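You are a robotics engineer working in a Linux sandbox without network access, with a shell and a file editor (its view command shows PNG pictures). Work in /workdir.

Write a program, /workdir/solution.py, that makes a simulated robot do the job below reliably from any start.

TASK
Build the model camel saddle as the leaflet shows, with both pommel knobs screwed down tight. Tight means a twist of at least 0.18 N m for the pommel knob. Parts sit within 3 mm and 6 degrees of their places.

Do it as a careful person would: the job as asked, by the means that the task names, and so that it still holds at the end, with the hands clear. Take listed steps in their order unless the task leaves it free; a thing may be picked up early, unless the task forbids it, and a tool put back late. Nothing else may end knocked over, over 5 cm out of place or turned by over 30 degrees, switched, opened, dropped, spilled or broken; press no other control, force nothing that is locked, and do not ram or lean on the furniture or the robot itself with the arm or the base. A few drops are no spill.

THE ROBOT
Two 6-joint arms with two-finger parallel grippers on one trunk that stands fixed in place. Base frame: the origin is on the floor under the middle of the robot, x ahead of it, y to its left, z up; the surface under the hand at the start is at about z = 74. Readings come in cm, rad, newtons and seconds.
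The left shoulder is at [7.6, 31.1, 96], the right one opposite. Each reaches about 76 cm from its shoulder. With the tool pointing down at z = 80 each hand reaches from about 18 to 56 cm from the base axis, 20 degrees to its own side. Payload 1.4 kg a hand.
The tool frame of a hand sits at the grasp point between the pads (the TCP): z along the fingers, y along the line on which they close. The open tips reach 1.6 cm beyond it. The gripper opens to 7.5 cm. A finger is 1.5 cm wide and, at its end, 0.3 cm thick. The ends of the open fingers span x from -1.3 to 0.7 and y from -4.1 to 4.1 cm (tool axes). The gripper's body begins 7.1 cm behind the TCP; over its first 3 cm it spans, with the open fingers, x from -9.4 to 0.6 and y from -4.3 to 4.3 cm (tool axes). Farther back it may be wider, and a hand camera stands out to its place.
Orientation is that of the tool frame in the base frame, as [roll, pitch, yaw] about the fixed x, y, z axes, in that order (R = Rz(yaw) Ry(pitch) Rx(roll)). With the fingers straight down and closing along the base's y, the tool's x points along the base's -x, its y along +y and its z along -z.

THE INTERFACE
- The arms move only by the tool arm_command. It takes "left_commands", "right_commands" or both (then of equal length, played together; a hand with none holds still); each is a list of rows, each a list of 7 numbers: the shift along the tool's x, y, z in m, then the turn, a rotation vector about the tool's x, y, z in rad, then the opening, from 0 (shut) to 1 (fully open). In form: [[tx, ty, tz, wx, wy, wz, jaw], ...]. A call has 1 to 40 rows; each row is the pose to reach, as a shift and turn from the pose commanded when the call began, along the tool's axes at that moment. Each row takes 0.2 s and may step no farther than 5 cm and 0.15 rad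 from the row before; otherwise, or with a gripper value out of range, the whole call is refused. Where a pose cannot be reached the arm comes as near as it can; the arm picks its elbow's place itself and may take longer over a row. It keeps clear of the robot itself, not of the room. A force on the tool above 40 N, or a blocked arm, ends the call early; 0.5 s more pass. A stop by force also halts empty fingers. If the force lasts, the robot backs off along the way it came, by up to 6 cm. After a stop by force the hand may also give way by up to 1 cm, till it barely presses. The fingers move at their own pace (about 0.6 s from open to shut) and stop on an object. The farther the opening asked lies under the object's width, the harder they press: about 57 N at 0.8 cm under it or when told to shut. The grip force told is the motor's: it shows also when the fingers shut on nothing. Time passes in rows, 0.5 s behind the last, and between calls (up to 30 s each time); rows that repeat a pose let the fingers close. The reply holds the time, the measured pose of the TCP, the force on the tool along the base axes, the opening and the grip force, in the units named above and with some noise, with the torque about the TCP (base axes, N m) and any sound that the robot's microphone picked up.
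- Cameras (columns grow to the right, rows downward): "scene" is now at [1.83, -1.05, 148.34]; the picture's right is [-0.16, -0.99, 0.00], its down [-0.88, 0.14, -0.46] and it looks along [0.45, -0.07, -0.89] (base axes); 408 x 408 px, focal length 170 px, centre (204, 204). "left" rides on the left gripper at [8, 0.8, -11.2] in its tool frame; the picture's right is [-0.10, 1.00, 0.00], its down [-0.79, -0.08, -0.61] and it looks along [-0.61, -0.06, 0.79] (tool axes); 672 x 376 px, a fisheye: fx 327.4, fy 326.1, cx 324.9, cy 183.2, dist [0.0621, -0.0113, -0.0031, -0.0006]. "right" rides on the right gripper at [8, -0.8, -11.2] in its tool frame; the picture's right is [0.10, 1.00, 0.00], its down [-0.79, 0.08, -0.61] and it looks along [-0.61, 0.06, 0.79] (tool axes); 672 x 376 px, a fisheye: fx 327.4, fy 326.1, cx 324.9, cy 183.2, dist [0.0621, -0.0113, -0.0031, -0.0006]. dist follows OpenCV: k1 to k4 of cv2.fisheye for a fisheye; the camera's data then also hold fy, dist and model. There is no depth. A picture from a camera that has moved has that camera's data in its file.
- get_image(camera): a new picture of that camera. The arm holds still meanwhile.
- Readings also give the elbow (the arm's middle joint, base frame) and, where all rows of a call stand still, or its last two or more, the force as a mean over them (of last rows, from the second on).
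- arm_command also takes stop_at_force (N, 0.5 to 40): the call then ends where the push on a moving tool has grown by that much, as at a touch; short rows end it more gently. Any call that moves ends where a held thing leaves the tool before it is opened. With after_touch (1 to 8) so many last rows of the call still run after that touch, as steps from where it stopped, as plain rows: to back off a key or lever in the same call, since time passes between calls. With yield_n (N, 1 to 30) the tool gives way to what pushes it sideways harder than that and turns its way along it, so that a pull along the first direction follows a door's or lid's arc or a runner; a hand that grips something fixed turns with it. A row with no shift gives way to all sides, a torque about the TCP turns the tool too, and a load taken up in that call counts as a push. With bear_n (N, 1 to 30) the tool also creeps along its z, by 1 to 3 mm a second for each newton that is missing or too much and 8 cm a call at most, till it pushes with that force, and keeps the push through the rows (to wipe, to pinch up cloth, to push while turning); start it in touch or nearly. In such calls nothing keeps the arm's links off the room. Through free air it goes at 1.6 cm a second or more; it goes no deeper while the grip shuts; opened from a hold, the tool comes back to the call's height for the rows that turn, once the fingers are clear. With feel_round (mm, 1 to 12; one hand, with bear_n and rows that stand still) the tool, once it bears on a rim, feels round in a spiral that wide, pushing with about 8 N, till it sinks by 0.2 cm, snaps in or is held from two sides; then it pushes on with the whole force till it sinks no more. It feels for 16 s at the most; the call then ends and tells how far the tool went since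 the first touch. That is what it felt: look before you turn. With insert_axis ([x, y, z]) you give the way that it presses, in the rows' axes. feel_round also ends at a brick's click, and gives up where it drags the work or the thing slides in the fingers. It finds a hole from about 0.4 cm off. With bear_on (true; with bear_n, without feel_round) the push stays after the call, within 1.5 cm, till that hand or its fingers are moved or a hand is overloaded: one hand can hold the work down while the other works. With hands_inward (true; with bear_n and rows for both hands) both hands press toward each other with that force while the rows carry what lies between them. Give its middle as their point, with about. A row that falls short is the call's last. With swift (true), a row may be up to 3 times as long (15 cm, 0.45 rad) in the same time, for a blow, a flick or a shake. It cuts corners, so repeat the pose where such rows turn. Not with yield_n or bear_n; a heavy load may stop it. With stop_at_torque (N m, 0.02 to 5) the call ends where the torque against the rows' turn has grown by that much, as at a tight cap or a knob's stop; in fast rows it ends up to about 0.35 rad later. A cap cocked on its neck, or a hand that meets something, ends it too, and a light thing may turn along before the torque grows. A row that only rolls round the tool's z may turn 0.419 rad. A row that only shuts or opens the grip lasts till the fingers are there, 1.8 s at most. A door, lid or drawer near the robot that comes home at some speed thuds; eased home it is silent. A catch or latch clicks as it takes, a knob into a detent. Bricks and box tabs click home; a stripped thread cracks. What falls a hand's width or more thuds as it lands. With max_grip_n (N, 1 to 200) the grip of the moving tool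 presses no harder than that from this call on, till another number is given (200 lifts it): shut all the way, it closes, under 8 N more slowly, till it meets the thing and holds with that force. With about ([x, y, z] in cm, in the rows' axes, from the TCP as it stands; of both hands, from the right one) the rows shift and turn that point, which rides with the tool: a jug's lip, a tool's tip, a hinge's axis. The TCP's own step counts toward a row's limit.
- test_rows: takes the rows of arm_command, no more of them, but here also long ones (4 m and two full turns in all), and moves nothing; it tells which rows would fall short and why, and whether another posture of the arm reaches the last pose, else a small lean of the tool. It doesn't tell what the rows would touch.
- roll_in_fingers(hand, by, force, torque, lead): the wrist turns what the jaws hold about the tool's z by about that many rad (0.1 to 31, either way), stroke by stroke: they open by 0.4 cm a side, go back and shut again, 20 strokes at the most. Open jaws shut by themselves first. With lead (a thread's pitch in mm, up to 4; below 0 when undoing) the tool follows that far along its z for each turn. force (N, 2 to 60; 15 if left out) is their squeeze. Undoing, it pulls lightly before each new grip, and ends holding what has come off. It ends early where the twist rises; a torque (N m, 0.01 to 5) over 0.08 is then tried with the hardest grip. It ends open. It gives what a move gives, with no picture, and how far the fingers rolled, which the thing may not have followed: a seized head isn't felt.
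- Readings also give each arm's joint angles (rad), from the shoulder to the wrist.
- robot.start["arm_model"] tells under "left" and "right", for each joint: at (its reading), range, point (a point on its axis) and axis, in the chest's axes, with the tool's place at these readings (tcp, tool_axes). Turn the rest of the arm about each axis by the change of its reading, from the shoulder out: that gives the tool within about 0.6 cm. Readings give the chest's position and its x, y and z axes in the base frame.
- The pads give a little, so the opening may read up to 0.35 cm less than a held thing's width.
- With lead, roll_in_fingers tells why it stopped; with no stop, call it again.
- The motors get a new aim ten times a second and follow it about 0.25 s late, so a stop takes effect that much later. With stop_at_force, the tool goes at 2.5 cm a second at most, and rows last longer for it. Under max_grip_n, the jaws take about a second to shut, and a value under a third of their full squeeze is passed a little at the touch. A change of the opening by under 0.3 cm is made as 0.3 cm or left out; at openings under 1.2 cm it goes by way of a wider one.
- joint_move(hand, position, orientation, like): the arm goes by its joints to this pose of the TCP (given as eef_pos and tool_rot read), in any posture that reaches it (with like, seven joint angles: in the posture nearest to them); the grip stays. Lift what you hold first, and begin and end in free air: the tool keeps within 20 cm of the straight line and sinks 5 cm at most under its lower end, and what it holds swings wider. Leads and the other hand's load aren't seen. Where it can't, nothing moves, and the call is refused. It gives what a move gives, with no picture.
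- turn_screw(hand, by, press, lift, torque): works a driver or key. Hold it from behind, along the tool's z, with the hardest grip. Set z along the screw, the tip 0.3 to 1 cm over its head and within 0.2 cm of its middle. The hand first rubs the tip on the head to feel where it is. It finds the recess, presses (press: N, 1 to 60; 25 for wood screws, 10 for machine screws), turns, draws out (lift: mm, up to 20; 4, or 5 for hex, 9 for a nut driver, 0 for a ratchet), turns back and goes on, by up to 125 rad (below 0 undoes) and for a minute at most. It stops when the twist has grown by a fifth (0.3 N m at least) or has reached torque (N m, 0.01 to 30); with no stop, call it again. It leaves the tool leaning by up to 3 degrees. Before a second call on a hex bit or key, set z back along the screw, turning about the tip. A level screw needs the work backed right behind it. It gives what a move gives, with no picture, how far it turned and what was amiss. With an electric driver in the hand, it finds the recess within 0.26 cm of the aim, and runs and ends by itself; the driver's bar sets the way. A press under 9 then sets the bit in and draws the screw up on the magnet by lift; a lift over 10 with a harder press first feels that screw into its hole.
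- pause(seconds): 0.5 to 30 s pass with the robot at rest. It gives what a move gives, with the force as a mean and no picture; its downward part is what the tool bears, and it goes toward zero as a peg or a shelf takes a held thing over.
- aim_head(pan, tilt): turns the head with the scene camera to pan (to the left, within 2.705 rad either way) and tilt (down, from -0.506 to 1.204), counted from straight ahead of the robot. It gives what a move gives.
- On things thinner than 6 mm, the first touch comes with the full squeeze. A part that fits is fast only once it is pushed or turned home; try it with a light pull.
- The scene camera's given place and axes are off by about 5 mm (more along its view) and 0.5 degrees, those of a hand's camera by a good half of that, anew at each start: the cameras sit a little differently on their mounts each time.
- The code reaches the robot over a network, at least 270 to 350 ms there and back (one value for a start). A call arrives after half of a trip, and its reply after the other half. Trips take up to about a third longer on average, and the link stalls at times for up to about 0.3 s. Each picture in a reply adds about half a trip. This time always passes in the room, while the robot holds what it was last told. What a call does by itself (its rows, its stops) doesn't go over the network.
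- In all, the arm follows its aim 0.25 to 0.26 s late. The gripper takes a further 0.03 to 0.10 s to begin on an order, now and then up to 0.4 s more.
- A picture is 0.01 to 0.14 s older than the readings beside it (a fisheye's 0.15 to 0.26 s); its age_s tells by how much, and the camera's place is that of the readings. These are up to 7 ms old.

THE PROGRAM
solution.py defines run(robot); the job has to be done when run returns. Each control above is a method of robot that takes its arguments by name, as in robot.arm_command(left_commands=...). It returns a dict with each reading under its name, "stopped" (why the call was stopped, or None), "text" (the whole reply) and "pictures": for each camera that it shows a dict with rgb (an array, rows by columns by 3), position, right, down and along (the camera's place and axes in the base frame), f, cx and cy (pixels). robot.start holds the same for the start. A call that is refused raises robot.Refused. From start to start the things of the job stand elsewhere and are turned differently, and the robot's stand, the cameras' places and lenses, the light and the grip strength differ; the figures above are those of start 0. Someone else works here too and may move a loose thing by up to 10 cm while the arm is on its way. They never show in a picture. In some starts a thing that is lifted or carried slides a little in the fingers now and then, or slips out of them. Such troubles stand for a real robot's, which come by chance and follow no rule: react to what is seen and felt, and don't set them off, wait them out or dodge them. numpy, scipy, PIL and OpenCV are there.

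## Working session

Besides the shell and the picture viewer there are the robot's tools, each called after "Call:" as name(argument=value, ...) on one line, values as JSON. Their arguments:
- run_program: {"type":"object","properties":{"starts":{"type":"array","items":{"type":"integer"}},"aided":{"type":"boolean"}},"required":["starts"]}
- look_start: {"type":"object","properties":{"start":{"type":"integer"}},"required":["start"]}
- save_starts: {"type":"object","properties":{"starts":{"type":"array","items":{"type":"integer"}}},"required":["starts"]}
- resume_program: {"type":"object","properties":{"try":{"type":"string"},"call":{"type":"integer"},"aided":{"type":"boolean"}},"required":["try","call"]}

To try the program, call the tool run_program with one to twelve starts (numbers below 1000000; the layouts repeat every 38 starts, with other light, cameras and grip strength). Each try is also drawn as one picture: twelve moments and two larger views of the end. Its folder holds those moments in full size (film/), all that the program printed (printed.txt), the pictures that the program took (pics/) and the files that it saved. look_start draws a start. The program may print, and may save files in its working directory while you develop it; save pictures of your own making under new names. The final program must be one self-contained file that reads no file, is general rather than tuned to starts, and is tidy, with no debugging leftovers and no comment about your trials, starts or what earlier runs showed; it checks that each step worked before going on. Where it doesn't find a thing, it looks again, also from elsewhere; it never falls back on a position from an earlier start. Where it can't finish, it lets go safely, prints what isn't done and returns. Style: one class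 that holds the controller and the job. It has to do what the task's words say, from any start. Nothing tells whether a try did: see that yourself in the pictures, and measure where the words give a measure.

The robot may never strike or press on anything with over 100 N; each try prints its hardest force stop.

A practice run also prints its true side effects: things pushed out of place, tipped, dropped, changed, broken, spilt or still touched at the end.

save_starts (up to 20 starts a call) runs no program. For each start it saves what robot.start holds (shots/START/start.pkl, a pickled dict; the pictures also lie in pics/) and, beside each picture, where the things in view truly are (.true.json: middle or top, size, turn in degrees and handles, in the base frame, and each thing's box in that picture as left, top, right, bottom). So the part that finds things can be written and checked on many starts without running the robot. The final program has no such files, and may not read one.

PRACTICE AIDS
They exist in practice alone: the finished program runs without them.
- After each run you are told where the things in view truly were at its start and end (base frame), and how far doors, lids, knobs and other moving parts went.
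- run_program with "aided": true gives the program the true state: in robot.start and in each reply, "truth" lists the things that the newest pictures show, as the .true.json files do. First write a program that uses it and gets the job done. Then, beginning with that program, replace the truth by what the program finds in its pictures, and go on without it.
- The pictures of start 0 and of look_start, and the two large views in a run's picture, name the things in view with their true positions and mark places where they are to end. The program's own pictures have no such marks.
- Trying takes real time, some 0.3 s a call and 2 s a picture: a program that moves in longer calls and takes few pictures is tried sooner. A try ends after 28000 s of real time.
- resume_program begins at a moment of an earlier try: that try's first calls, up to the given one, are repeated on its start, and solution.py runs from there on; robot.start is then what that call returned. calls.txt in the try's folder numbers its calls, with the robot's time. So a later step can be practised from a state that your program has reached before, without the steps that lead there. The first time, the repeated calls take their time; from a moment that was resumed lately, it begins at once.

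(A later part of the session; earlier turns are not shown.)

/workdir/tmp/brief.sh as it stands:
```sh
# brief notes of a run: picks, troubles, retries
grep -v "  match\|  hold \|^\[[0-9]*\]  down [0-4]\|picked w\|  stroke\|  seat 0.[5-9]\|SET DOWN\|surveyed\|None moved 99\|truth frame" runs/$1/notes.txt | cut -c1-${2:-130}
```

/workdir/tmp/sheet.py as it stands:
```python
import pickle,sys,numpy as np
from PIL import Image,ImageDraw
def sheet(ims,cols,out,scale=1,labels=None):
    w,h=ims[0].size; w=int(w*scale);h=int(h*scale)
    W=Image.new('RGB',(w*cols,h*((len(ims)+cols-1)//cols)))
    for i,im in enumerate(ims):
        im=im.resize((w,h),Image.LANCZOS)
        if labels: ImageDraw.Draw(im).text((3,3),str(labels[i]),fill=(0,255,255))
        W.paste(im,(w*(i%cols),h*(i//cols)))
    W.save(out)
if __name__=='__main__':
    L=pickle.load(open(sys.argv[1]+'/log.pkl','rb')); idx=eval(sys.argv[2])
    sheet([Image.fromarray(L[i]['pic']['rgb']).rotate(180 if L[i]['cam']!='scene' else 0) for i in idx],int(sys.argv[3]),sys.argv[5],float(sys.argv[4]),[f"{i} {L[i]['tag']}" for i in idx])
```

Call:
run_program(starts=[435,428,430,433,438,439,441,443,445,448,449,455], aided=true)

```text
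start 435: the program ran to its end; ended at 1924 s after 965 calls; force stops 0; side effects: none; picture: runs/030_start435/film.png
truly, at the start (base frame, cm): saddle frame middle [38.9, 14.2, 75.2], turned 27.0 degrees; saddle arch middle [45.0, 43.3, 83.3], turned -96.0 degrees; side lattice middle [48.0, -9.5, 78.7], turned -90.0 degrees; pommel collar middle [30.8, 43.1, 75.5], turned 110.0 degrees; saddle arch middle [44.3, 36.9, 83.3], turned -96.0 degrees; side lattice middle [54.0, -9.5, 78.7], turned -90.0 degrees; pommel collar middle [22.1, 45.4, 75.5], turned 69.0 degrees; saddle seat middle [29.3, -16.2, 75.3], turned -102.0 degrees; pommel knob middle [39.7, -7.4, 75.5], turned 160.0 degrees; pommel knob middle [59.8, -10.6, 75.5], turned 153.0 degrees; arch rack middle [44.6, 40.1, 75.3], turned -96.0 degrees; lattice rack middle [51.0, -9.5, 75.3], turned -90.0 degrees
truly, at the end (base frame, cm): saddle frame middle [31.5, 15.1, 75.2], turned -91.0 degrees; saddle arch middle [31.5, 23.9, 83.2], turned 89.0 degrees; side lattice middle [25.5, 15.1, 78.6], turned -91.0 degrees; pommel collar middle [31.5, 6.4, 88.9], turned -5.0 degrees; saddle arch middle [31.5, 6.4, 83.2], turned 89.0 degrees; side lattice middle [37.5, 15.0, 78.6], turned -91.0 degrees; pommel collar middle [31.5, 23.9, 88.9], turned 114.0 degrees; saddle seat middle [31.5, 15.1, 87.5], turned -90.0 degrees; pommel knob middle [31.5, 6.4, 91.9], turned 171.0 degrees; pommel knob middle [31.5, 23.9, 91.9], turned 11.0 degrees; arch rack middle [44.6, 40.1, 75.3], turned -96.0 degrees
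trouble: the arm was stopped: stopped in row 6 (right hand): the held thing left the tool; the commanded pose is now the measured one
The saddle is built and both knobs are tight.

start 428: the program ran to its end; ended at 1891 s after 940 calls; force stops 0; side effects: none; picture: runs/030_start428/film.png
truly, at the start (base frame, cm): saddle frame middle [33.7, -2.3, 75.2], turned -173.0 degrees; saddle arch middle [45.1, 20.4, 83.3], turned -66.0 degrees; side lattice middle [53.0, -19.7, 78.7], turned -97.0 degrees; pommel collar middle [37.5, 34.4, 75.5], turned -153.0 degrees; saddle arch middle [47.7, 14.5, 83.3], turned -66.0 degrees; side lattice middle [58.9, -20.4, 78.7], turned -97.0 degrees; pommel collar middle [23.7, 16.3, 75.5], turned 58.0 degrees; saddle seat middle [37.6, -23.5, 75.3], turned -29.0 degrees; pommel knob middle [38.8, -35.6, 75.5], turned 38.0 degrees; pommel knob middle [65.6, -40.5, 75.5], turned 77.0 degrees; arch rack middle [46.4, 17.5, 75.3], turned -66.0 degrees; lattice rack middle [56.0, -20.0, 75.3], turned -97.0 degrees
truly, at the end (base frame, cm): saddle frame middle [27.3, 0.3, 75.2], turned -98.0 degrees; saddle arch middle [28.6, 9.0, 83.2], turned -98.0 degrees; side lattice middle [21.4, 1.1, 78.6], turned -98.0 degrees; pommel collar middle [26.1, -8.4, 88.9], turned 109.0 degrees; saddle arch middle [26.2, -8.4, 83.2], turned -98.0 degrees; side lattice middle [33.3, -0.5, 78.6], turned 83.0 degrees; pommel collar middle [28.5, 9.0, 88.9], turned -85.0 degrees; saddle seat middle [27.3, 0.3, 87.5], turned 82.0 degrees; pommel knob middle [26.2, -8.4, 91.9], turned -161.0 degrees; pommel knob middle [28.6, 9.0, 91.9], turned -98.0 degrees
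The saddle is built and both knobs are tight.

start 430: the program ran to its end; ended at 1271 s after 574 calls; force stops 0; side effects: saddle frame on the floor; picture: runs/030_start430/film.png
truly, at the start (base frame, cm): saddle frame middle [42.8, 18.1, 75.2], turned -178.0 degrees; saddle arch middle [49.7, 43.0, 83.3], turned -97.0 degrees; side lattice middle [38.5, -18.9, 78.7], turned -94.0 degrees; pommel collar middle [23.7, 20.3, 75.5], turned 2.0 degrees; saddle arch middle [49.0, 36.6, 83.3], turned -97.0 degrees; side lattice middle [44.5, -19.4, 78.7], turned -94.0 degrees; pommel collar middle [24.2, 27.2, 75.5], turned 151.0 degrees; saddle seat middle [48.0, 1.3, 75.3], turned -7.0 degrees; pommel knob middle [54.1, -15.4, 75.5], turned -95.0 degrees; pommel knob middle [64.6, -22.7, 75.5], turned -157.0 degrees; lattice rack middle [41.5, -19.1, 75.3], turned -94.0 degrees; arch rack middle [49.4, 39.8, 75.3], turned -97.0 degrees
truly, at the end (base frame, cm): saddle frame middle [-25.7, -79.5, 6.7], turned -176.0 degrees; saddle arch middle [49.7, 43.0, 83.3], turned -97.0 degrees; side lattice middle [38.4, -19.0, 78.7], turned -94.0 degrees; pommel collar middle [23.7, 20.3, 75.5], turned 2.0 degrees; saddle arch middle [49.0, 36.6, 83.3], turned -97.0 degrees; side lattice middle [44.5, -19.4, 78.7], turned -94.0 degrees; pommel collar middle [24.2, 27.2, 75.5], turned 151.0 degrees; saddle seat middle [48.0, 1.3, 75.3], turned -7.0 degrees; pommel knob middle [54.1, -15.4, 75.5], turned -95.0 degrees; pommel knob middle [64.6, -22.7, 75.5], turned -157.0 degrees; arch rack middle [49.4, 39.8, 75.3], turned -97.0 degrees
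trouble: the frame is not where it was
trouble: the frame is not where it was
trouble: not found: frame
trouble: not found: frame
trouble: not found: frame
trouble: not found: frame
trouble: not found: frame
trouble: not found: frame
trouble: not found: frame
not done: fit the side lattice, fit the side lattice, fit the arch, fit the arch, fit the seat, fit the collar, fit the collar, fit the knob, fit the knob

start 433: the program ran to its end; ended at 1943 s after 952 calls; force stops 0; side effects: none; picture: runs/030_start433/film.png
truly, at the start (base frame, cm): saddle frame middle [35.0, 9.4, 75.2], turned 8.0 degrees; saddle arch middle [37.0, 33.1, 83.3], turned -71.0 degrees; side lattice middle [43.1, -16.1, 78.7], turned -97.0 degrees; pommel collar middle [53.3, 23.4, 75.5], turned -122.0 degrees; saddle arch middle [39.1, 27.1, 83.3], turned -71.0 degrees; side lattice middle [49.0, -16.9, 78.7], turned -97.0 degrees; pommel collar middle [20.7, 26.5, 75.5], turned -32.0 degrees; saddle seat middle [35.5, -21.2, 75.3], turned -88.0 degrees; pommel knob middle [29.5, -38.6, 75.5], turned 16.0 degrees; pommel knob middle [22.7, -3.7, 75.5], turned 176.0 degrees; arch rack middle [38.1, 30.1, 75.3], turned -71.0 degrees; lattice rack middle [46.0, -16.5, 75.3], turned -97.0 degrees; leaflet middle [70.6, 4.9, 87.3], turned -90.0 degrees
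truly, at the end (base frame, cm): saddle frame middle [29.4, 6.4, 75.2], turned -92.0 degrees; saddle arch middle [29.2, -2.3, 83.1], turned -92.0 degrees; side lattice middle [23.4, 6.6, 78.6], turned -91.0 degrees; saddle arch middle [29.7, 15.2, 83.2], turned -92.0 degrees; side lattice middle [35.4, 6.3, 78.6], turned -92.0 degrees; pommel collar middle [29.6, 15.2, 88.9], turned 56.0 degrees; saddle seat middle [29.4, 6.4, 87.5], turned 88.0 degrees; pommel knob middle [29.7, 15.2, 91.9], turned 131.0 degrees; pommel knob middle [29.2, -2.3, 91.9], turned -123.0 degrees; arch rack middle [38.1, 30.1, 75.3], turned -71.0 degrees
The saddle is built and both knobs are tight.

start 438: the program ran to its end; ended at 1782 s after 1053 calls; force stops 0; side effects: none; picture: runs/030_start438/film.png
truly, at the start (base frame, cm): saddle frame middle [44.2, 11.9, 75.2], turned -90.0 degrees; saddle arch middle [49.8, 41.7, 83.3], turned -63.0 degrees; side lattice middle [47.9, -14.9, 78.7], turned -85.0 degrees; pommel collar middle [38.4, 27.6, 75.5], turned 115.0 degrees; saddle arch middle [52.6, 35.9, 83.3], turned -63.0 degrees; side lattice middle [53.9, -14.4, 78.7], turned -85.0 degrees; pommel collar middle [28.3, 10.4, 75.5], turned 50.0 degrees; saddle seat middle [27.9, -9.5, 75.3], turned -98.0 degrees; pommel knob middle [56.2, -31.2, 75.5], turned 159.0 degrees; pommel knob middle [58.0, -2.8, 75.5], turned 39.0 degrees; arch rack middle [51.2, 38.8, 75.3], turned -63.0 degrees; lattice rack middle [50.9, -14.7, 75.3], turned -85.0 degrees
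truly, at the end (base frame, cm): saddle frame middle [31.5, -8.6, 75.2], turned -90.0 degrees; saddle arch middle [31.5, 0.8, 83.2], turned -90.0 degrees; side lattice middle [25.5, -8.6, 78.6], turned -90.0 degrees; pommel collar middle [38.4, 27.6, 75.5], turned 115.0 degrees; saddle arch middle [31.5, -17.4, 83.2], turned -90.0 degrees; side lattice middle [37.8, -8.6, 78.6], turned 90.0 degrees; pommel collar middle [28.3, 10.4, 75.5], turned 50.0 degrees; saddle seat middle [34.8, -2.1, 83.5], turned -149.0 degrees; pommel knob middle [56.2, -31.2, 75.5], turned 159.0 degrees; pommel knob middle [58.0, -2.8, 75.5], turned 39.0 degrees
trouble: the arch does not go in
trouble: the arch does not go in
trouble: the hand's goal is blocked or out of reach
trouble: the seat does not go in
trouble: there is no room to put the seat down
trouble: there is no room to put the seat down
trouble: there is no room to put the seat down
trouble: there is no room to put the seat down
trouble: there is no room to put the seat down
trouble: there is no room to put the seat down
trouble: the arm was stopped: a pose is out of reach
not done: fit the seat, fit the collar, fit the collar, fit the knob, fit the knob

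start 439: the program ran to its end; ended at 2028 s after 1010 calls; force stops 0; side effects: none; picture: runs/030_start439/film.png
truly, at the start (base frame, cm): saddle frame middle [42.1, 20.3, 75.2], turned 155.0 degrees; saddle arch middle [37.2, 50.8, 83.3], turned -82.0 degrees; side lattice middle [48.7, -5.5, 78.7], turned -99.0 degrees; pommel collar middle [22.0, 27.5, 75.5], turned 42.0 degrees; saddle arch middle [38.0, 44.5, 83.3], turned -82.0 degrees; side lattice middle [54.6, -6.5, 78.7], turned -99.0 degrees; pommel collar middle [22.1, 9.4, 75.5], turned 80.0 degrees; saddle seat middle [36.4, -9.8, 75.3], turned -98.0 degrees; pommel knob middle [46.6, -20.3, 75.5], turned -126.0 degrees; pommel knob middle [55.8, -27.7, 75.5], turned -174.0 degrees; arch rack middle [37.6, 47.7, 75.3], turned -82.0 degrees; leaflet middle [69.0, 25.5, 87.3], turned -88.0 degrees
truly, at the end (base frame, cm): saddle frame middle [36.3, 20.5, 75.2], turned -136.0 degrees; saddle arch middle [42.7, 26.6, 83.2], turned -136.0 degrees; side lattice middle [40.5, 16.2, 78.6], turned -136.0 degrees; saddle arch middle [30.0, 14.4, 83.2], turned -137.0 degrees; side lattice middle [32.1, 24.8, 78.6], turned -136.0 degrees; pommel collar middle [30.0, 14.3, 88.9], turned -10.0 degrees; saddle seat middle [36.4, 20.5, 87.5], turned 44.0 degrees; pommel knob middle [42.7, 26.6, 91.9], turned 32.0 degrees; pommel knob middle [30.0, 14.4, 91.9], turned -126.0 degrees; arch rack middle [37.6, 47.7, 75.3], turned -82.0 degrees
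The saddle is built and both knobs are tight.

start 441: the program ran to its end; ended at 1863 s after 953 calls; force stops 0; side effects: none; picture: runs/030_start441/film.png
truly, at the start (base frame, cm): saddle frame middle [40.0, 8.2, 75.2], turned -147.0 degrees; saddle arch middle [44.0, 33.2, 83.3], turned -90.0 degrees; side lattice middle [46.9, -17.8, 78.7], turned -92.0 degrees; pommel collar middle [19.3, 19.4, 75.5], turned 53.0 degrees; saddle arch middle [44.0, 26.8, 83.3], turned -90.0 degrees; side lattice middle [52.9, -18.0, 78.7], turned -92.0 degrees; pommel collar middle [52.3, 40.4, 75.5], turned 31.0 degrees; saddle seat middle [30.2, -22.8, 75.3], turned -124.0 degrees; pommel knob middle [48.9, -31.3, 75.5], turned -126.0 degrees; pommel knob middle [60.9, -24.3, 75.5], turned -80.0 degrees; arch rack middle [44.0, 30.0, 75.3], turned -90.0 degrees; lattice rack middle [49.9, -17.9, 75.3], turned -92.0 degrees
truly, at the end (base frame, cm): saddle frame middle [30.4, 2.7, 75.2], turned 84.0 degrees; saddle arch middle [29.5, -6.0, 83.2], turned 84.0 degrees; side lattice middle [24.5, 3.4, 78.6], turned -96.0 degrees; pommel collar middle [31.4, 11.4, 88.9], turned -42.0 degrees; saddle arch middle [31.4, 11.5, 83.2], turned -97.0 degrees; side lattice middle [36.4, 2.0, 78.6], turned -96.0 degrees; pommel collar middle [29.5, -6.0, 88.9], turned -84.0 degrees; saddle seat middle [30.5, 2.8, 87.5], turned -96.0 degrees; pommel knob middle [29.5, -6.0, 91.9], turned 7.0 degrees; pommel knob middle [31.4, 11.5, 91.9], turned 112.0 degrees
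The saddle is built and both knobs are tight.

start 443: the program ran to its end; ended at 1923 s after 939 calls; force stops 0; side effects: none; picture: runs/030_start443/film.png
truly, at the start (base frame, cm): saddle frame middle [43.7, 5.5, 75.2], turned -1.0 degrees; saddle arch middle [35.3, 32.6, 83.3], turned -56.0 degrees; side lattice middle [47.4, -14.5, 78.7], turned -105.0 degrees; pommel collar middle [36.3, 49.8, 75.5], turned 80.0 degrees; saddle arch middle [38.8, 27.3, 83.3], turned -56.0 degrees; side lattice middle [53.2, -16.1, 78.7], turned -105.0 degrees; pommel collar middle [23.7, 27.8, 75.5], turned 47.0 degrees; saddle seat middle [22.8, 3.9, 75.3], turned 83.0 degrees; pommel knob middle [37.6, -29.3, 75.5], turned -19.0 degrees; pommel knob middle [46.9, -34.9, 75.5], turned 81.0 degrees; arch rack middle [37.0, 30.0, 75.3], turned -56.0 degrees; lattice rack middle [50.3, -15.3, 75.3], turned -105.0 degrees; leaflet middle [72.0, 0.6, 87.3], turned -90.0 degrees
truly, at the end (base frame, cm): saddle frame middle [28.8, -8.3, 75.2], turned -93.0 degrees; saddle arch middle [28.4, -17.0, 83.2], turned -93.0 degrees; side lattice middle [22.7, -8.0, 78.6], turned -93.0 degrees; pommel collar middle [28.3, -17.1, 88.9], turned -49.0 degrees; saddle arch middle [29.2, 0.5, 83.2], turned -93.0 degrees; side lattice middle [34.7, -8.5, 78.6], turned -93.0 degrees; saddle seat middle [28.7, -8.2, 87.5], turned 87.0 degrees; pommel knob middle [28.4, -17.0, 91.9], turned 110.0 degrees; pommel knob middle [29.2, 0.5, 91.9], turned -133.0 degrees; arch rack middle [37.0, 30.0, 75.3], turned -56.0 degrees
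The saddle is built and both knobs are tight.

start 445: the program ran to its end; ended at 1939 s after 965 calls; force stops 0; side effects: none; picture: runs/030_start445/film.png
truly, at the start (base frame, cm): saddle frame middle [36.3, 22.5, 75.2], turned -33.0 degrees; saddle arch middle [47.0, 51.3, 83.3], turned -52.0 degrees; side lattice middle [46.8, -4.6, 78.7], turned -72.0 degrees; pommel collar middle [19.5, 48.3, 75.5], turned -77.0 degrees; saddle arch middle [50.9, 46.3, 83.3], turned -52.0 degrees; side lattice middle [52.5, -2.8, 78.7], turned -72.0 degrees; pommel collar middle [35.0, 49.8, 75.5], turned -132.0 degrees; saddle seat middle [37.7, -22.7, 75.3], turned 3.0 degrees; pommel knob middle [33.2, -2.5, 75.5], turned 179.0 degrees; pommel knob middle [57.1, 10.5, 75.5], turned 105.0 degrees; arch rack middle [48.9, 48.8, 75.3], turned -52.0 degrees; lattice rack middle [49.7, -3.7, 75.3], turned -72.0 degrees
truly, at the end (base frame, cm): saddle frame middle [36.1, 22.5, 75.2], turned -33.0 degrees; saddle arch middle [43.5, 17.7, 83.2], turned -33.0 degrees; side lattice middle [32.9, 17.4, 78.6], turned -33.0 degrees; pommel collar middle [28.7, 27.2, 88.9], turned -115.0 degrees; saddle arch middle [28.7, 27.2, 83.2], turned 147.0 degrees; side lattice middle [39.5, 27.5, 78.6], turned -33.0 degrees; pommel collar middle [43.4, 17.7, 88.9], turned 169.0 degrees; saddle seat middle [36.1, 22.5, 87.5], turned -33.0 degrees; pommel knob middle [43.5, 17.7, 91.9], turned -52.0 degrees; pommel knob middle [28.7, 27.2, 91.9], turned -41.0 degrees; arch rack middle [48.9, 48.8, 75.3], turned -52.0 degrees
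The saddle is built and both knobs are tight.

start 448: the program ran to its end; ended at 1970 s after 989 calls; force stops 0; side effects: none; picture: runs/030_start448/film.png
truly, at the start (base frame, cm): saddle frame middle [45.2, 17.4, 75.2], turned 74.0 degrees; saddle arch middle [48.6, 42.9, 83.3], turned -82.0 degrees; side lattice middle [48.3, -15.4, 78.7], turned -85.0 degrees; pommel collar middle [27.1, 2.1, 75.5], turned 120.0 degrees; saddle arch middle [49.5, 36.5, 83.3], turned -82.0 degrees; side lattice middle [54.3, -14.9, 78.7], turned -85.0 degrees; pommel collar middle [36.8, 39.5, 75.5], turned -92.0 degrees; saddle seat middle [28.7, -30.2, 75.3], turned -83.0 degrees; pommel knob middle [46.5, -30.8, 75.5], turned 148.0 degrees; pommel knob middle [71.0, -6.5, 75.5], turned 13.0 degrees; arch rack middle [49.1, 39.7, 75.3], turned -82.0 degrees; lattice rack middle [51.3, -15.1, 75.3], turned -85.0 degrees
truly, at the end (base frame, cm): saddle frame middle [31.5, 5.6, 75.2], turned 105.0 degrees; saddle arch middle [33.8, -2.8, 83.2], turned 105.0 degrees; side lattice middle [37.3, 7.1, 78.6], turned -75.0 degrees; pommel collar middle [33.8, -2.9, 88.9], turned 0.0 degrees; saddle arch middle [29.2, 14.1, 83.2], turned -76.0 degrees; side lattice middle [25.7, 4.1, 78.6], turned 105.0 degrees; pommel collar middle [29.2, 14.1, 88.9], turned 169.0 degrees; saddle seat middle [31.5, 5.6, 87.5], turned 105.0 degrees; pommel knob middle [33.8, -2.8, 91.9], turned -72.0 degrees; pommel knob middle [29.2, 14.1, 91.9], turned 146.0 degrees; arch rack middle [49.1, 39.7, 75.3], turned -82.0 degrees
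trouble: the hand does not get to its place
The saddle is built and both knobs are tight.

start 449: the program ran to its end; ended at 1567 s after 945 calls; force stops 0; side effects: none; picture: runs/030_start449/film.png
truly, at the start (base frame, cm): saddle frame middle [51.6, 8.5, 75.2], turned 1.0 degrees; saddle arch middle [41.0, 32.2, 83.3], turned -85.0 degrees; side lattice middle [58.3, -21.2, 78.7], turned -113.0 degrees; pommel collar middle [64.0, 29.9, 75.5], turned -158.0 degrees; saddle arch middle [41.6, 25.8, 83.3], turned -85.0 degrees; side lattice middle [63.8, -23.6, 78.7], turned -113.0 degrees; pommel collar middle [29.5, 7.7, 75.5], turned 115.0 degrees; saddle seat middle [37.0, -34.8, 75.3], turned -59.0 degrees; pommel knob middle [41.4, -5.0, 75.5], turned 157.0 degrees; pommel knob middle [36.0, -20.3, 75.5], turned 78.0 degrees; arch rack middle [41.3, 29.0, 75.3], turned -85.0 degrees
truly, at the end (base frame, cm): saddle frame middle [34.5, -9.9, 75.2], turned -89.0 degrees; saddle arch middle [34.4, -1.1, 83.2], turned 91.0 degrees; side lattice middle [28.5, -10.0, 78.6], turned -89.0 degrees; pommel collar middle [64.0, 29.9, 75.5], turned -158.0 degrees; saddle arch middle [41.6, 28.1, 77.5], turned -86.0 degrees; side lattice middle [40.5, -9.9, 78.6], turned -89.0 degrees; pommel collar middle [29.5, 7.7, 75.5], turned 115.0 degrees; saddle seat middle [37.0, -34.8, 75.3], turned -59.0 degrees; pommel knob middle [44.2, -28.5, 75.5], turned 135.0 degrees; pommel knob middle [47.9, -12.6, 75.5], turned 77.0 degrees
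trouble: the arch does not go in
trouble: the hand does not get to its place
trouble: the hand does not get to its place
trouble: the arch does not go in
trouble: the hand does not get to its place
trouble: the hand does not get to its place
trouble: the arch does not go in
trouble: the hand does not get to its place
not done: fit the arch, fit the seat, fit the collar, fit the collar, fit the knob, fit the knob

start 455: the program ran to its end; ended at 1894 s after 921 calls; force stops 0; side effects: none; picture: runs/030_start455/film.png
truly, at the start (base frame, cm): saddle frame middle [41.7, 8.8, 75.2], turned -138.0 degrees; saddle arch middle [53.8, 36.0, 83.3], turned -94.0 degrees; side lattice middle [45.4, -15.4, 78.7], turned -82.0 degrees; pommel collar middle [32.3, 25.6, 75.5], turned -86.0 degrees; saddle arch middle [53.4, 29.6, 83.3], turned -94.0 degrees; side lattice middle [51.4, -14.5, 78.7], turned -82.0 degrees; pommel collar middle [32.2, 46.8, 75.5], turned 157.0 degrees; saddle seat middle [31.5, -20.5, 75.3], turned -74.0 degrees; pommel knob middle [74.5, -19.8, 75.5], turned -93.0 degrees; pommel knob middle [40.6, -30.1, 75.5], turned 97.0 degrees; lattice rack middle [48.4, -15.0, 75.3], turned -82.0 degrees; arch rack middle [53.6, 32.8, 75.3], turned -94.0 degrees
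truly, at the end (base frame, cm): saddle frame middle [29.1, 5.1, 75.2], turned 90.0 degrees; saddle arch middle [29.1, 13.9, 83.2], turned 90.0 degrees; side lattice middle [23.1, 5.1, 78.6], turned -90.0 degrees; pommel collar middle [29.1, -3.6, 88.9], turned -153.0 degrees; saddle arch middle [29.1, -3.6, 83.2], turned -90.0 degrees; side lattice middle [35.1, 5.1, 78.6], turned 90.0 degrees; pommel collar middle [29.1, 14.0, 88.9], turned 43.0 degrees; saddle seat middle [29.1, 5.2, 87.5], turned -90.0 degrees; pommel knob middle [29.1, 13.9, 91.9], turned 74.0 degrees; pommel knob middle [29.1, -3.6, 91.9], turned -108.0 degrees
The saddle is built and both knobs are tight.
```

```bash
cd /workdir && ls runs | tail -15 && bash tmp/brief.sh 030_start430 170 | head -80
```

```text
029_start432
029_start435
029_start436
030_start428
030_start430
030_start433
030_start435
030_start438
030_start439
030_start441
030_start443
030_start445
030_start448
030_start449
030_start455
[12] calib l [ 0.08 -0.05 -0.53] err [ 0.5  0.2 -0.1 -0.6  2.1  2.9]
[22] calib r [ 0.39 -0.17  0.42] err [ 0.4  0.3 -0.6  0.  -2.6  1.6]
[25] found knob [ 64.5 -23. ] right moved 99 err 0.3
[25] found knob [ 54.  -15.7] right moved 99 err 0.3
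[39] found collar [23.1 19.8] right moved 99 err 0.8
[39] found collar [23.6 26.8] right moved 99 err 0.7
[39] PICK l frame [42. 18.] at [0. 6.] pitch 0 yaw 0 cost 1.2
[67] PICK r side lattice [ 38. -19.] at [-1.5  0. ] pitch 0 yaw 0 cost 0.2
[90] TROUBLE look:1137 < approach:1433 < insert:1541 < insert:2055 < deliver:1589
[96] found frame [29.4  3.3] None moved 0.3 err 0.3
[115] TROUBLE look:1137 < approach:1433 < insert:1541 < insert:2055 < deliver:1589
[132] TROUBLE survey:1291 < survey:2033
[146]   send left 1 miss [-0.24 -0.11  0.08  0.02  0.   -0.07] F [-0.9, 1.9, -0.6] w 0.0 {'heard': 'thud, thud'}
[210] TROUBLE survey:1291 < survey:2033
[289] TROUBLE survey:1291 < survey:2033
[372] TROUBLE survey:1291 < survey:2033
[424] TROUBLE survey:1291 < survey:2033
[487] TROUBLE survey:1291 < survey:2033
[550] TROUBLE survey:1291 < survey:2033
```

```bash
cd /workdir && wc -l src/*.py && cat tmp/brief.sh && cat tmp/devjob.py && cat tmp/dev.py
```

```text
  219 src/1_geo.py
  124 src/2_arm.py
  103 src/3_parts.py
  146 src/4_cam.py
  118 src/5_fit.py
  136 src/6_find.py
 1090 src/7_job.py
 1936 total
# brief notes of a run: picks, troubles, retries
grep -v "  match\|  hold \|^\[[0-9]*\]  down [0-4]\|picked w\|  stroke\|  seat 0.[5-9]\|SET DOWN\|surveyed\|None moved 99\|truth frame" runs/$1/notes.txt | cut -c1-${2:-130}
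import pickle, time, traceback
np.set_printoptions(precision=2, suppress=True, linewidth=200)
NAMES = {'saddle frame': FRAME, 'arch rack': ARCH_RACK, 'lattice rack': LATTICE_RACK, 'saddle seat': SEAT, 'pommel collar': COLLAR,
         'pommel knob': KNOB, 'side lattice': LATTICE, 'saddle arch': ARCH, 'leaflet': LEAFLET}
def truthT(t): return pose([t['centre'][0], t['centre'][1], t['foot_top_z'][0]], rz(rad(t['yaw'])))
def six(T): return untwist(T) * [1, 1, 1, 57.3, 57.3, 57.3]
NOTES = open('notes.txt' if 'KIND_DEV' not in globals() else '/dev/null', 'w')
class Tap:
    def __init__(s, robot): s.r = robot; s.n = 0; s.start = robot.start; s.Refused = robot.Refused; s.last = robot.start; s.truth = robot.start.get('truth', [])
    def __getattr__(s, name):
        def f(**kw):
            r = getattr(s.r, name)(**kw); s.n += 1; s.last = r
            if r.get('truth'): s.truth = r['truth']
            return r
        return f
class Dev(SaddleBuilder):
    def __init__(s, robot):
        s.log = []; s.depth = 0; R = Tap(robot)
        if 'left' not in R.start.get('pictures', {}) or 'right' not in R.start['pictures']:
            R.start = dict(R.pause(seconds=1)); R.start['pictures'] = {}; R.start['truth'] = []
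            for c in ('left', 'right', 'scene'):
                r = R.get_image(camera=c); R.start['pictures'].update(r['pictures']); R.start['truth'] += r.get('truth') or []
        super().__init__(R)
    def p(s, *a): print(f'[{s.robot.n}]', *a, file=NOTES, flush=True)
    def snap(s):
        return dict(arms=[dict(vars(a), load=None if a.load is None else s.things.index(a.load)) for a in s.arms],
                    things=[dict(vars(t), tag=None, found=None, kind=t.kind.name, base=None if t.base is None else s.things.index(t.base)) for t in s.things])
    def send(s, arm, path, *a, **o):
        r = super().send(arm, path, *a, **o); poses = [tool_of(arm.side, path[-1])]
        odd = {k: v for k, v in r.items() if v and not k.startswith(('left_', 'right_', 'chest', 'head', 'time', 'text', 'truth', 'pictures')) and 'allow' not in k}
        s.log.append(dict(n=s.robot.n, what='send', arm=arm.name, goal=poses[-1], read=arm.read, aim=arm.aim, touch=bool(a and a[0] or o.get('touch')), last=path[-1] - path[max(len(path) - 6, 0)], force=r[arm.name + '_contact_force']))
        if VERBOSE > 2 or odd and not o.get("stop_at_torque"): s.p('  send', arm.name, len(poses), 'miss', six(pose(-poses[-1][:3, 3]) @ arm.read @ pose(R=poses[-1][:3, :3].T)), 'F', r[arm.name + '_contact_force'], 'w', arm.width, odd or '')
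        return r
    def picture(s, camera):
        v = super().picture(camera)
        s.log.append(dict(n=s.robot.n, what='pic', cam=camera, truth=s.robot.last.get('truth'), **s.snap())); return v
    def match(s, view, things, *a):
        top = not s.depth; s.depth += 1; C = view.T; T0 = [t.T for t in things]; t0 = time.process_time()
        try: super().match(view, things, *a)
        finally: s.depth -= 1
        if top:
            s.log.append(dict(n=s.robot.n, what='match', cam=view.T, **s.snap()))
            if VERBOSE > 1 or any(t.seen is False for t in things):
                s.p('  match', view.arm.name[0], 'cam', six(inv(C) @ view.T).round(1), ' '.join(f"{t.kind.name.replace(' ', '')[-7:]}{'' if t.seen else '!!'}:{t.found.share:.2f}/{t.found.worst:.2f}n{t.found.amount:.0f}d{norm((t.T - T)[:3, 3]):.1f}" for t, T in zip(things, T0) if t.seen is not None), f'{time.process_time() - t0:.1f}s')
    def held_error(s, a):
        """true place of the load less the believed one, in the load's axes, gauge taken from the nearest big thing"""
        s.bodies(); tr = s.robot.last.get('truth') or []; L = a.load
        c = [t for t in tr if NAMES.get(t['name']) is L.kind]
        ref = [(norm((o.T - L.T)[:2, 3]), o.T @ inv(min(truthT(t) @ o.kind.turns, key=lambda A: gap(A, o.T)[1]))) for o in s.standing() if not o.kind.round
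               for t in tr if NAMES.get(t['name']) is o.kind and norm((truthT(t) - o.T)[:3, 3]) < 2]
        if not c: return ''
        G = min(ref, key=lambda r: r[0])[1] if ref else np.eye(4)
        t = min(c, key=lambda t: norm((truthT(t) - L.T)[:3, 3])); C = L.kind.form.hull.middle
        return f"true-believed {apply(inv(L.T) @ G, t['centre']) - C} yaw {wrap(t['yaw'] - np.degrees(heading(inv(G) @ L.T)), 180) * (not L.kind.round):.1f} tilt {t['tilt']}/{np.degrees(np.arccos(min(L.T[2, 2], 1))):.1f}"
    def measure_hold(s, view):
        a = view.arm; H = a.hold; K = a.taken
        try: super().measure_hold(view)
        finally:
            f = s.last_fit
            if VERBOSE > 1 or norm((a.hold - H)[:3, 3]) > .25 or K is not a.taken: s.p('  hold' + '*' * (K is not a.taken), a.load.kind.name, f'{f.share:.2f} {f.worst:.2f} n{f.amount:.0f} c{f.cost:.0f}', six(inv(K) @ a.hold), s.held_error(a))
            s.log.append(dict(n=s.robot.n, what='hold', cam=view.T, **s.snap()))
    def come_down(s, arm, thing, goal, heights, *a):
        n = s.robot.n; ok = super().come_down(arm, thing, goal, heights, *a); G = raised(goal(), heights[-1]); T = s.tool(arm)
        s.log.append(dict(n=s.robot.n, what='down', more=(s.robot.n - n) // 2 - len(heights), err=s.held_error(arm) if arm.load else ''))
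        if VERBOSE > 1 or (s.robot.n - n) // 2 - len(heights) > 4: s.p(' down' if ok else ' BLOCKED', (s.robot.n - n) // 2 - len(heights), 'more; miss', T[:3, 3] - G[:3, 3], six(T @ inv(G))[3:], s.held_error(arm) if arm.load else '')
        return ok
    def pick(s, plan, slot=None, errand=None):
        arm, thing, take = plan.arm, plan.thing, plan.take
        s.p('PICK', arm.name[0], thing.kind.name, thing.T[:2, 3].round(), 'at', take[:2, 3].round(1), 'pitch', round(np.degrees(np.arccos(-take[2, 2]))), 'yaw', round(np.degrees(heading(take @ pose(R=DOWN)))), f'cost {plan.cost:.1f}')
        super().pick(plan, slot, errand)
        if VERBOSE > 1: s.p(' picked w', arm.width, 'error', six(s.error_at(arm, arm.read)))
    def spot(s, view, thing, radius):
        was = thing.lost; T = thing.T; super().spot(view, thing, radius)
        if thing.T is not T:
            c = [norm((truthT(t) - thing.T)[:3, 3]) for t in s.robot.truth if NAMES.get(t['name']) is thing.kind]
            if VERBOSE > 1 or was < 99 or c and min(c) > 2: s.p('found', thing.kind.name, thing.T[:2, 3].round(1), view.arm and view.arm.name, 'moved', round(min(norm((T - thing.T)[:3, 3]), 99), 1), 'err', c and round(min(c), 1))
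    def calibrate(s, arm):
        M = arm.mount
        try: super().calibrate(arm)
        finally: s.p('calib', arm.name[0], six(inv(M) @ arm.mount)[:3], 'err', six(s.error_at(arm, arm.read)).round(1))
    def thread_holds(s, arm, post):
        r = super().thread_holds(arm, post); a, b, rise = s.last_fit
        s.p(f'  pull {r} stayed {a.share:.2f} lifted {b.share:.2f} n{a.amount:.0f} rise {rise:.2f}', [round(t['foot_top_z'][0] - TABLE, 1) for t in s.robot.truth if t['name'] in ('saddle arch', 'pommel knob')]); return r
    def survey(s):
        super().survey(); s.p('surveyed')
    def check_seat(s, view, thing):
        T = thing.T
        try: super().check_seat(view, thing)
        finally:
            f = s.last_fit; s.log.append(dict(n=s.robot.n, what='seat', kind=thing.kind.name, share=f.share, dz=(f.poses[0] - T)[2, 3]))
            if VERBOSE > 1 or f.share < .45 or abs((f.poses[0] - T)[2, 3]) > .2: s.p(f'  seat {f.share:.2f} dz {(f.poses[0] - T)[2, 3]:.2f}')
    def attempt(s, action, *a):
        def g(*a):
            try: action(*a)
            except Exception as x:
                s.p('TROUBLE', " < ".join(f"{f.name}:{f.lineno}" for f in traceback.extract_tb(x.__traceback__)[::-1][:9] if f.name not in ('g', 'work')).replace('SaddleBuilder', '')); raise
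        if action == s.retreat: return super().attempt(action, *a)
        return super().attempt(g, *a)
    def stroke(s, arm, start, axis, idle, careful):
        r = super().stroke(arm, start, axis, idle, careful)
        if VERBOSE > 1 or r[1] > .08: s.p('  stroke', np.array(r), 'idle', np.array([np.median(idle), np.std(idle[:60]), len(idle)]), 'lag', np.degrees(joints_of(arm.side, arm.aim) - s.joints(arm))[5].round(1))
        return r
    def set_down(s, arm, target):
        s.p('SET DOWN', target[:3, 3], round(np.degrees(heading(target)))); super().set_down(arm, target)
    def insert(s, arm, base, local):
        n = len([e for e in s.log if e['what'] == 'down']); k = arm.load.kind
        super().insert(arm, base, local); D = [e for e in s.log if e['what'] == 'down'][n:]
        if k is not KNOB and len(D) > 1: s.p('INSERT tries', len(D), D[0]['err'])
    def show(s):
        tr = s.robot.truth; fr = [t for t in tr if t['name'] == 'saddle frame']
        if fr:
            B = inv(truthT(fr[0])); o = ''
            for t in tr:
                q = apply(B, [*t['centre'][:2], t['foot_top_z'][0]])
                if abs(q[0]) < 12 and abs(q[1]) < 8 and t is not fr[0]: o += f" {t['name'].split()[1]}{q} y{wrap(t['yaw'] - fr[0]['yaw'], 180):.0f} t{t['tilt']}"
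            s.p(' truth frame', fr[0]['centre'][:2], fr[0]['yaw'], o)
    def build(s):
        try: super().build()
        except Exception as x: s.p("FAILED", repr(x), " < ".join(f"{f.name}:{f.lineno}" for f in traceback.extract_tb(x.__traceback__)[::-1][:7]))
        finally: s.show(); pickle.dump(s.log, open('log.pkl', 'wb'))
def run(robot): Dev(robot).build()
VERBOSE = 1
import pickle,sys,time,json
from PIL import Image
import glob
for f in sorted(glob.glob('/workdir/src/[1-7]_*.py')): exec(compile(open(f).read(),f,'exec'))
sys.path.insert(0,'/workdir/tmp')
from sheet import sheet
np.set_printoptions(precision=2,suppress=True,linewidth=200)
def load(run):
    import glob
    return pickle.load(open(glob.glob(f'/workdir/runs/{run}*')[0]+'/log.pkl','rb'))
def overlay(view,bodies,scale=2,crop=None,others=(),pad=20):
    im=cv2.resize(view.rgb,None,fx=scale,fy=scale,interpolation=cv2.INTER_CUBIC);allp=[]
    for i,(f,T) in enumerate(bodies):
        e=visible_edges(view,f,T,[b for j,b in enumerate(bodies) if j!=i]+list(others),most=5000)
        for p,s in zip(e.pixels,e.sign):
            q=(p+.5)*scale-.5
            cv2.circle(im,(int(q[0]*16),int(q[1]*16)),14,(0,255,0) if s else (0,200,255),-1,cv2.LINE_AA,4)
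        allp.append(e.pixels)
    im=Image.fromarray(im)
    if crop:
        a=np.vstack(allp)
        if len(a):
            c=(a.min(0)+a.max(0))/2*scale; im=im.crop((int(c[0]-crop[0]/2),int(c[1]-crop[1]/2),int(c[0]-crop[0]/2)+crop[0],int(c[1]-crop[1]/2)+crop[1]))
    return im.rotate(180) if view.bend is not None else im
def truthT(t): return pose([t['centre'][0],t['centre'][1],t['foot_top_z'][0]],rz(rad(t['yaw'])))
def toolT(rd,h): return pose(rd[h+'_eef_pos'],Rotation.from_euler('xyz',rd[h+'_tool_rot']).as_matrix())
def zoom(view,u0,v0,w,h,scale):
    # crop of the raw (unrotated) picture with a pixel grid
    im=cv2.resize(view.rgb[v0:v0+h,u0:u0+w],None,fx=scale,fy=scale,interpolation=cv2.INTER_CUBIC)
    im=(255*(im/255.)**.7).astype(np.uint8)
    for u in range((u0//20+1)*20,u0+w,20):
        x=int((u-u0+.5)*scale);cv2.line(im,(x,0),(x,8),(0,255,255));cv2.putText(im,str(u),(x-12,20),0,.4,(0,255,255))
        for v in range((v0//20+1)*20,v0+h,20): cv2.circle(im,(x,int((v-v0+.5)*scale)),1,(0,255,255),-1)
    for v in range((v0//20+1)*20,v0+h,20):
        y=int((v-v0+.5)*scale);cv2.line(im,(0,y),(8,y),(0,255,255));cv2.putText(im,str(v),(10,y+4),0,.4,(0,255,255))
    return Image.fromarray(im)
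def crude_blind(v,h):
    pts=np.array([[0,0],[560,0],[572,90],[520,170],[442,242],[428,242],[436,80],[356,80],[356,50],[278,50],[278,226],[260,228],[148,86],[215,30],[215,0]])
    if h=='left': pts=np.array([[150,0],[117,86],[150,150],[257,244],[270,244],[256,92],[345,84],[345,46],[422,46],[424,230],[438,230],[558,88],[490,20],[490,0]])
    else: pts=pts[1:]
    m=np.zeros((376,672),np.uint8);cv2.fillPoly(m,[np.int32([671,375]-pts)],1)
    v.blind=cv2.dilate(m,np.ones((7,7),np.uint8))>0
def rectify(v,T,xs,ys,ppc=40):
    # picture on the plane z=0 of T
    X,Y=np.meshgrid(np.arange(xs[0],xs[1],1/ppc),np.arange(ys[1],ys[0],-1/ppc))
    px=project(v,apply(inv(v.T)@T,np.dstack([X,Y,0*X]))).astype(np.float32)
    im=cv2.remap(v.rgb,px,None,cv2.INTER_CUBIC);im=(255*(im/255.)**.65).astype(np.uint8)
    for x in range(int(np.ceil(xs[0])),int(xs[1])+1):
        cv2.putText(im,str(x),(int((x-xs[0])*ppc)-4,12),0,.4,(0,255,255))
        for y in range(int(np.ceil(ys[0])),int(ys[1])+1): cv2.circle(im,(int((x-xs[0])*ppc),int((ys[1]-y)*ppc)),1,(0,255,255),-1)
    for y in range(int(np.ceil(ys[0])),int(ys[1])+1): cv2.putText(im,str(y),(2,int((ys[1]-y)*ppc)+4),0,.4,(0,255,255))
    return Image.fromarray(im)
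KIND_DEV=1
exec(open('/workdir/tmp/devjob.py').read())
KIND={k.name:k for k in NAMES.values()}
def pics(folder):
    """picture log entries with views (stated camera pose)"""
    L=pickle.load(open(folder+'/log.pkl','rb'));P=[e for e in L if e['what']=='pic']
    files=[f for f in sorted(glob.glob(folder+'/pics/*.png'),key=lambda f:int(f.split('/')[-1].split('_')[0])) if not f.split('/')[-1].startswith('000')]
    assert len(files)>=len(P),(len(files),len(P))
    for e,f in zip(P,files[len(files)-len(P):]): e['file']=f;assert e['cam'] in f
    return L,P
def viewof(f):
    return make_view({**json.load(open(f[:-3]+'json')),'rgb':np.array(Image.open(f).convert('RGB'))})
def alltruth(P):
    out=[]
    for e in P:
        for t in e['truth'] or []:
            if t['name'] in NAMES and not any(o['name']==t['name'] and norm(np.subtract(o['centre'],t['centre']))<1 for o in out): out.append(t)
    return out
def state_at(L,n,what=None):
    return [e for e in L if e['n']==n and 'things' in e and (what is None or e['what']==what)][-1]
def shot(folder,n,scale=1.5,raw=False,gamma=.7,box=None):
    """overlay of the believed state after the picture of call n"""
    L,P=CACHE.setdefault(folder,None) or CACHE.__setitem__(folder,pics(folder)) or CACHE[folder]
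    e=[p for p in P if p['n']<=n][-1];v=viewof(e['file']);s=state_at(L,e['n'])
    if e['cam']!='scene':
        A=s['arms'][e['cam']=='right'];v.T=s['cam'] if not isinstance(s['cam'],str) else v.T;v.blind=hidden_by_hand(v,A['mount'],A['width'])
    v.rgb=(255*(v.rgb/255.)**gamma).astype(np.uint8)
    im=overlay(v,[] if raw else [(KIND[t['kind']].form,t['T']) for t in s['things']],scale)
    return im.crop([int(b*scale) for b in box]) if box else im
CACHE={}
def grid(ims,name,cols=2):
    w,h=ims[0].size;W=Image.new('RGB',(w*cols,h*((len(ims)+cols-1)//cols)))
    for i,im in enumerate(ims): W.paste(im,(i%cols*w,i//cols*h))
    W.save(f'/workdir/pics/{name}.png')
```

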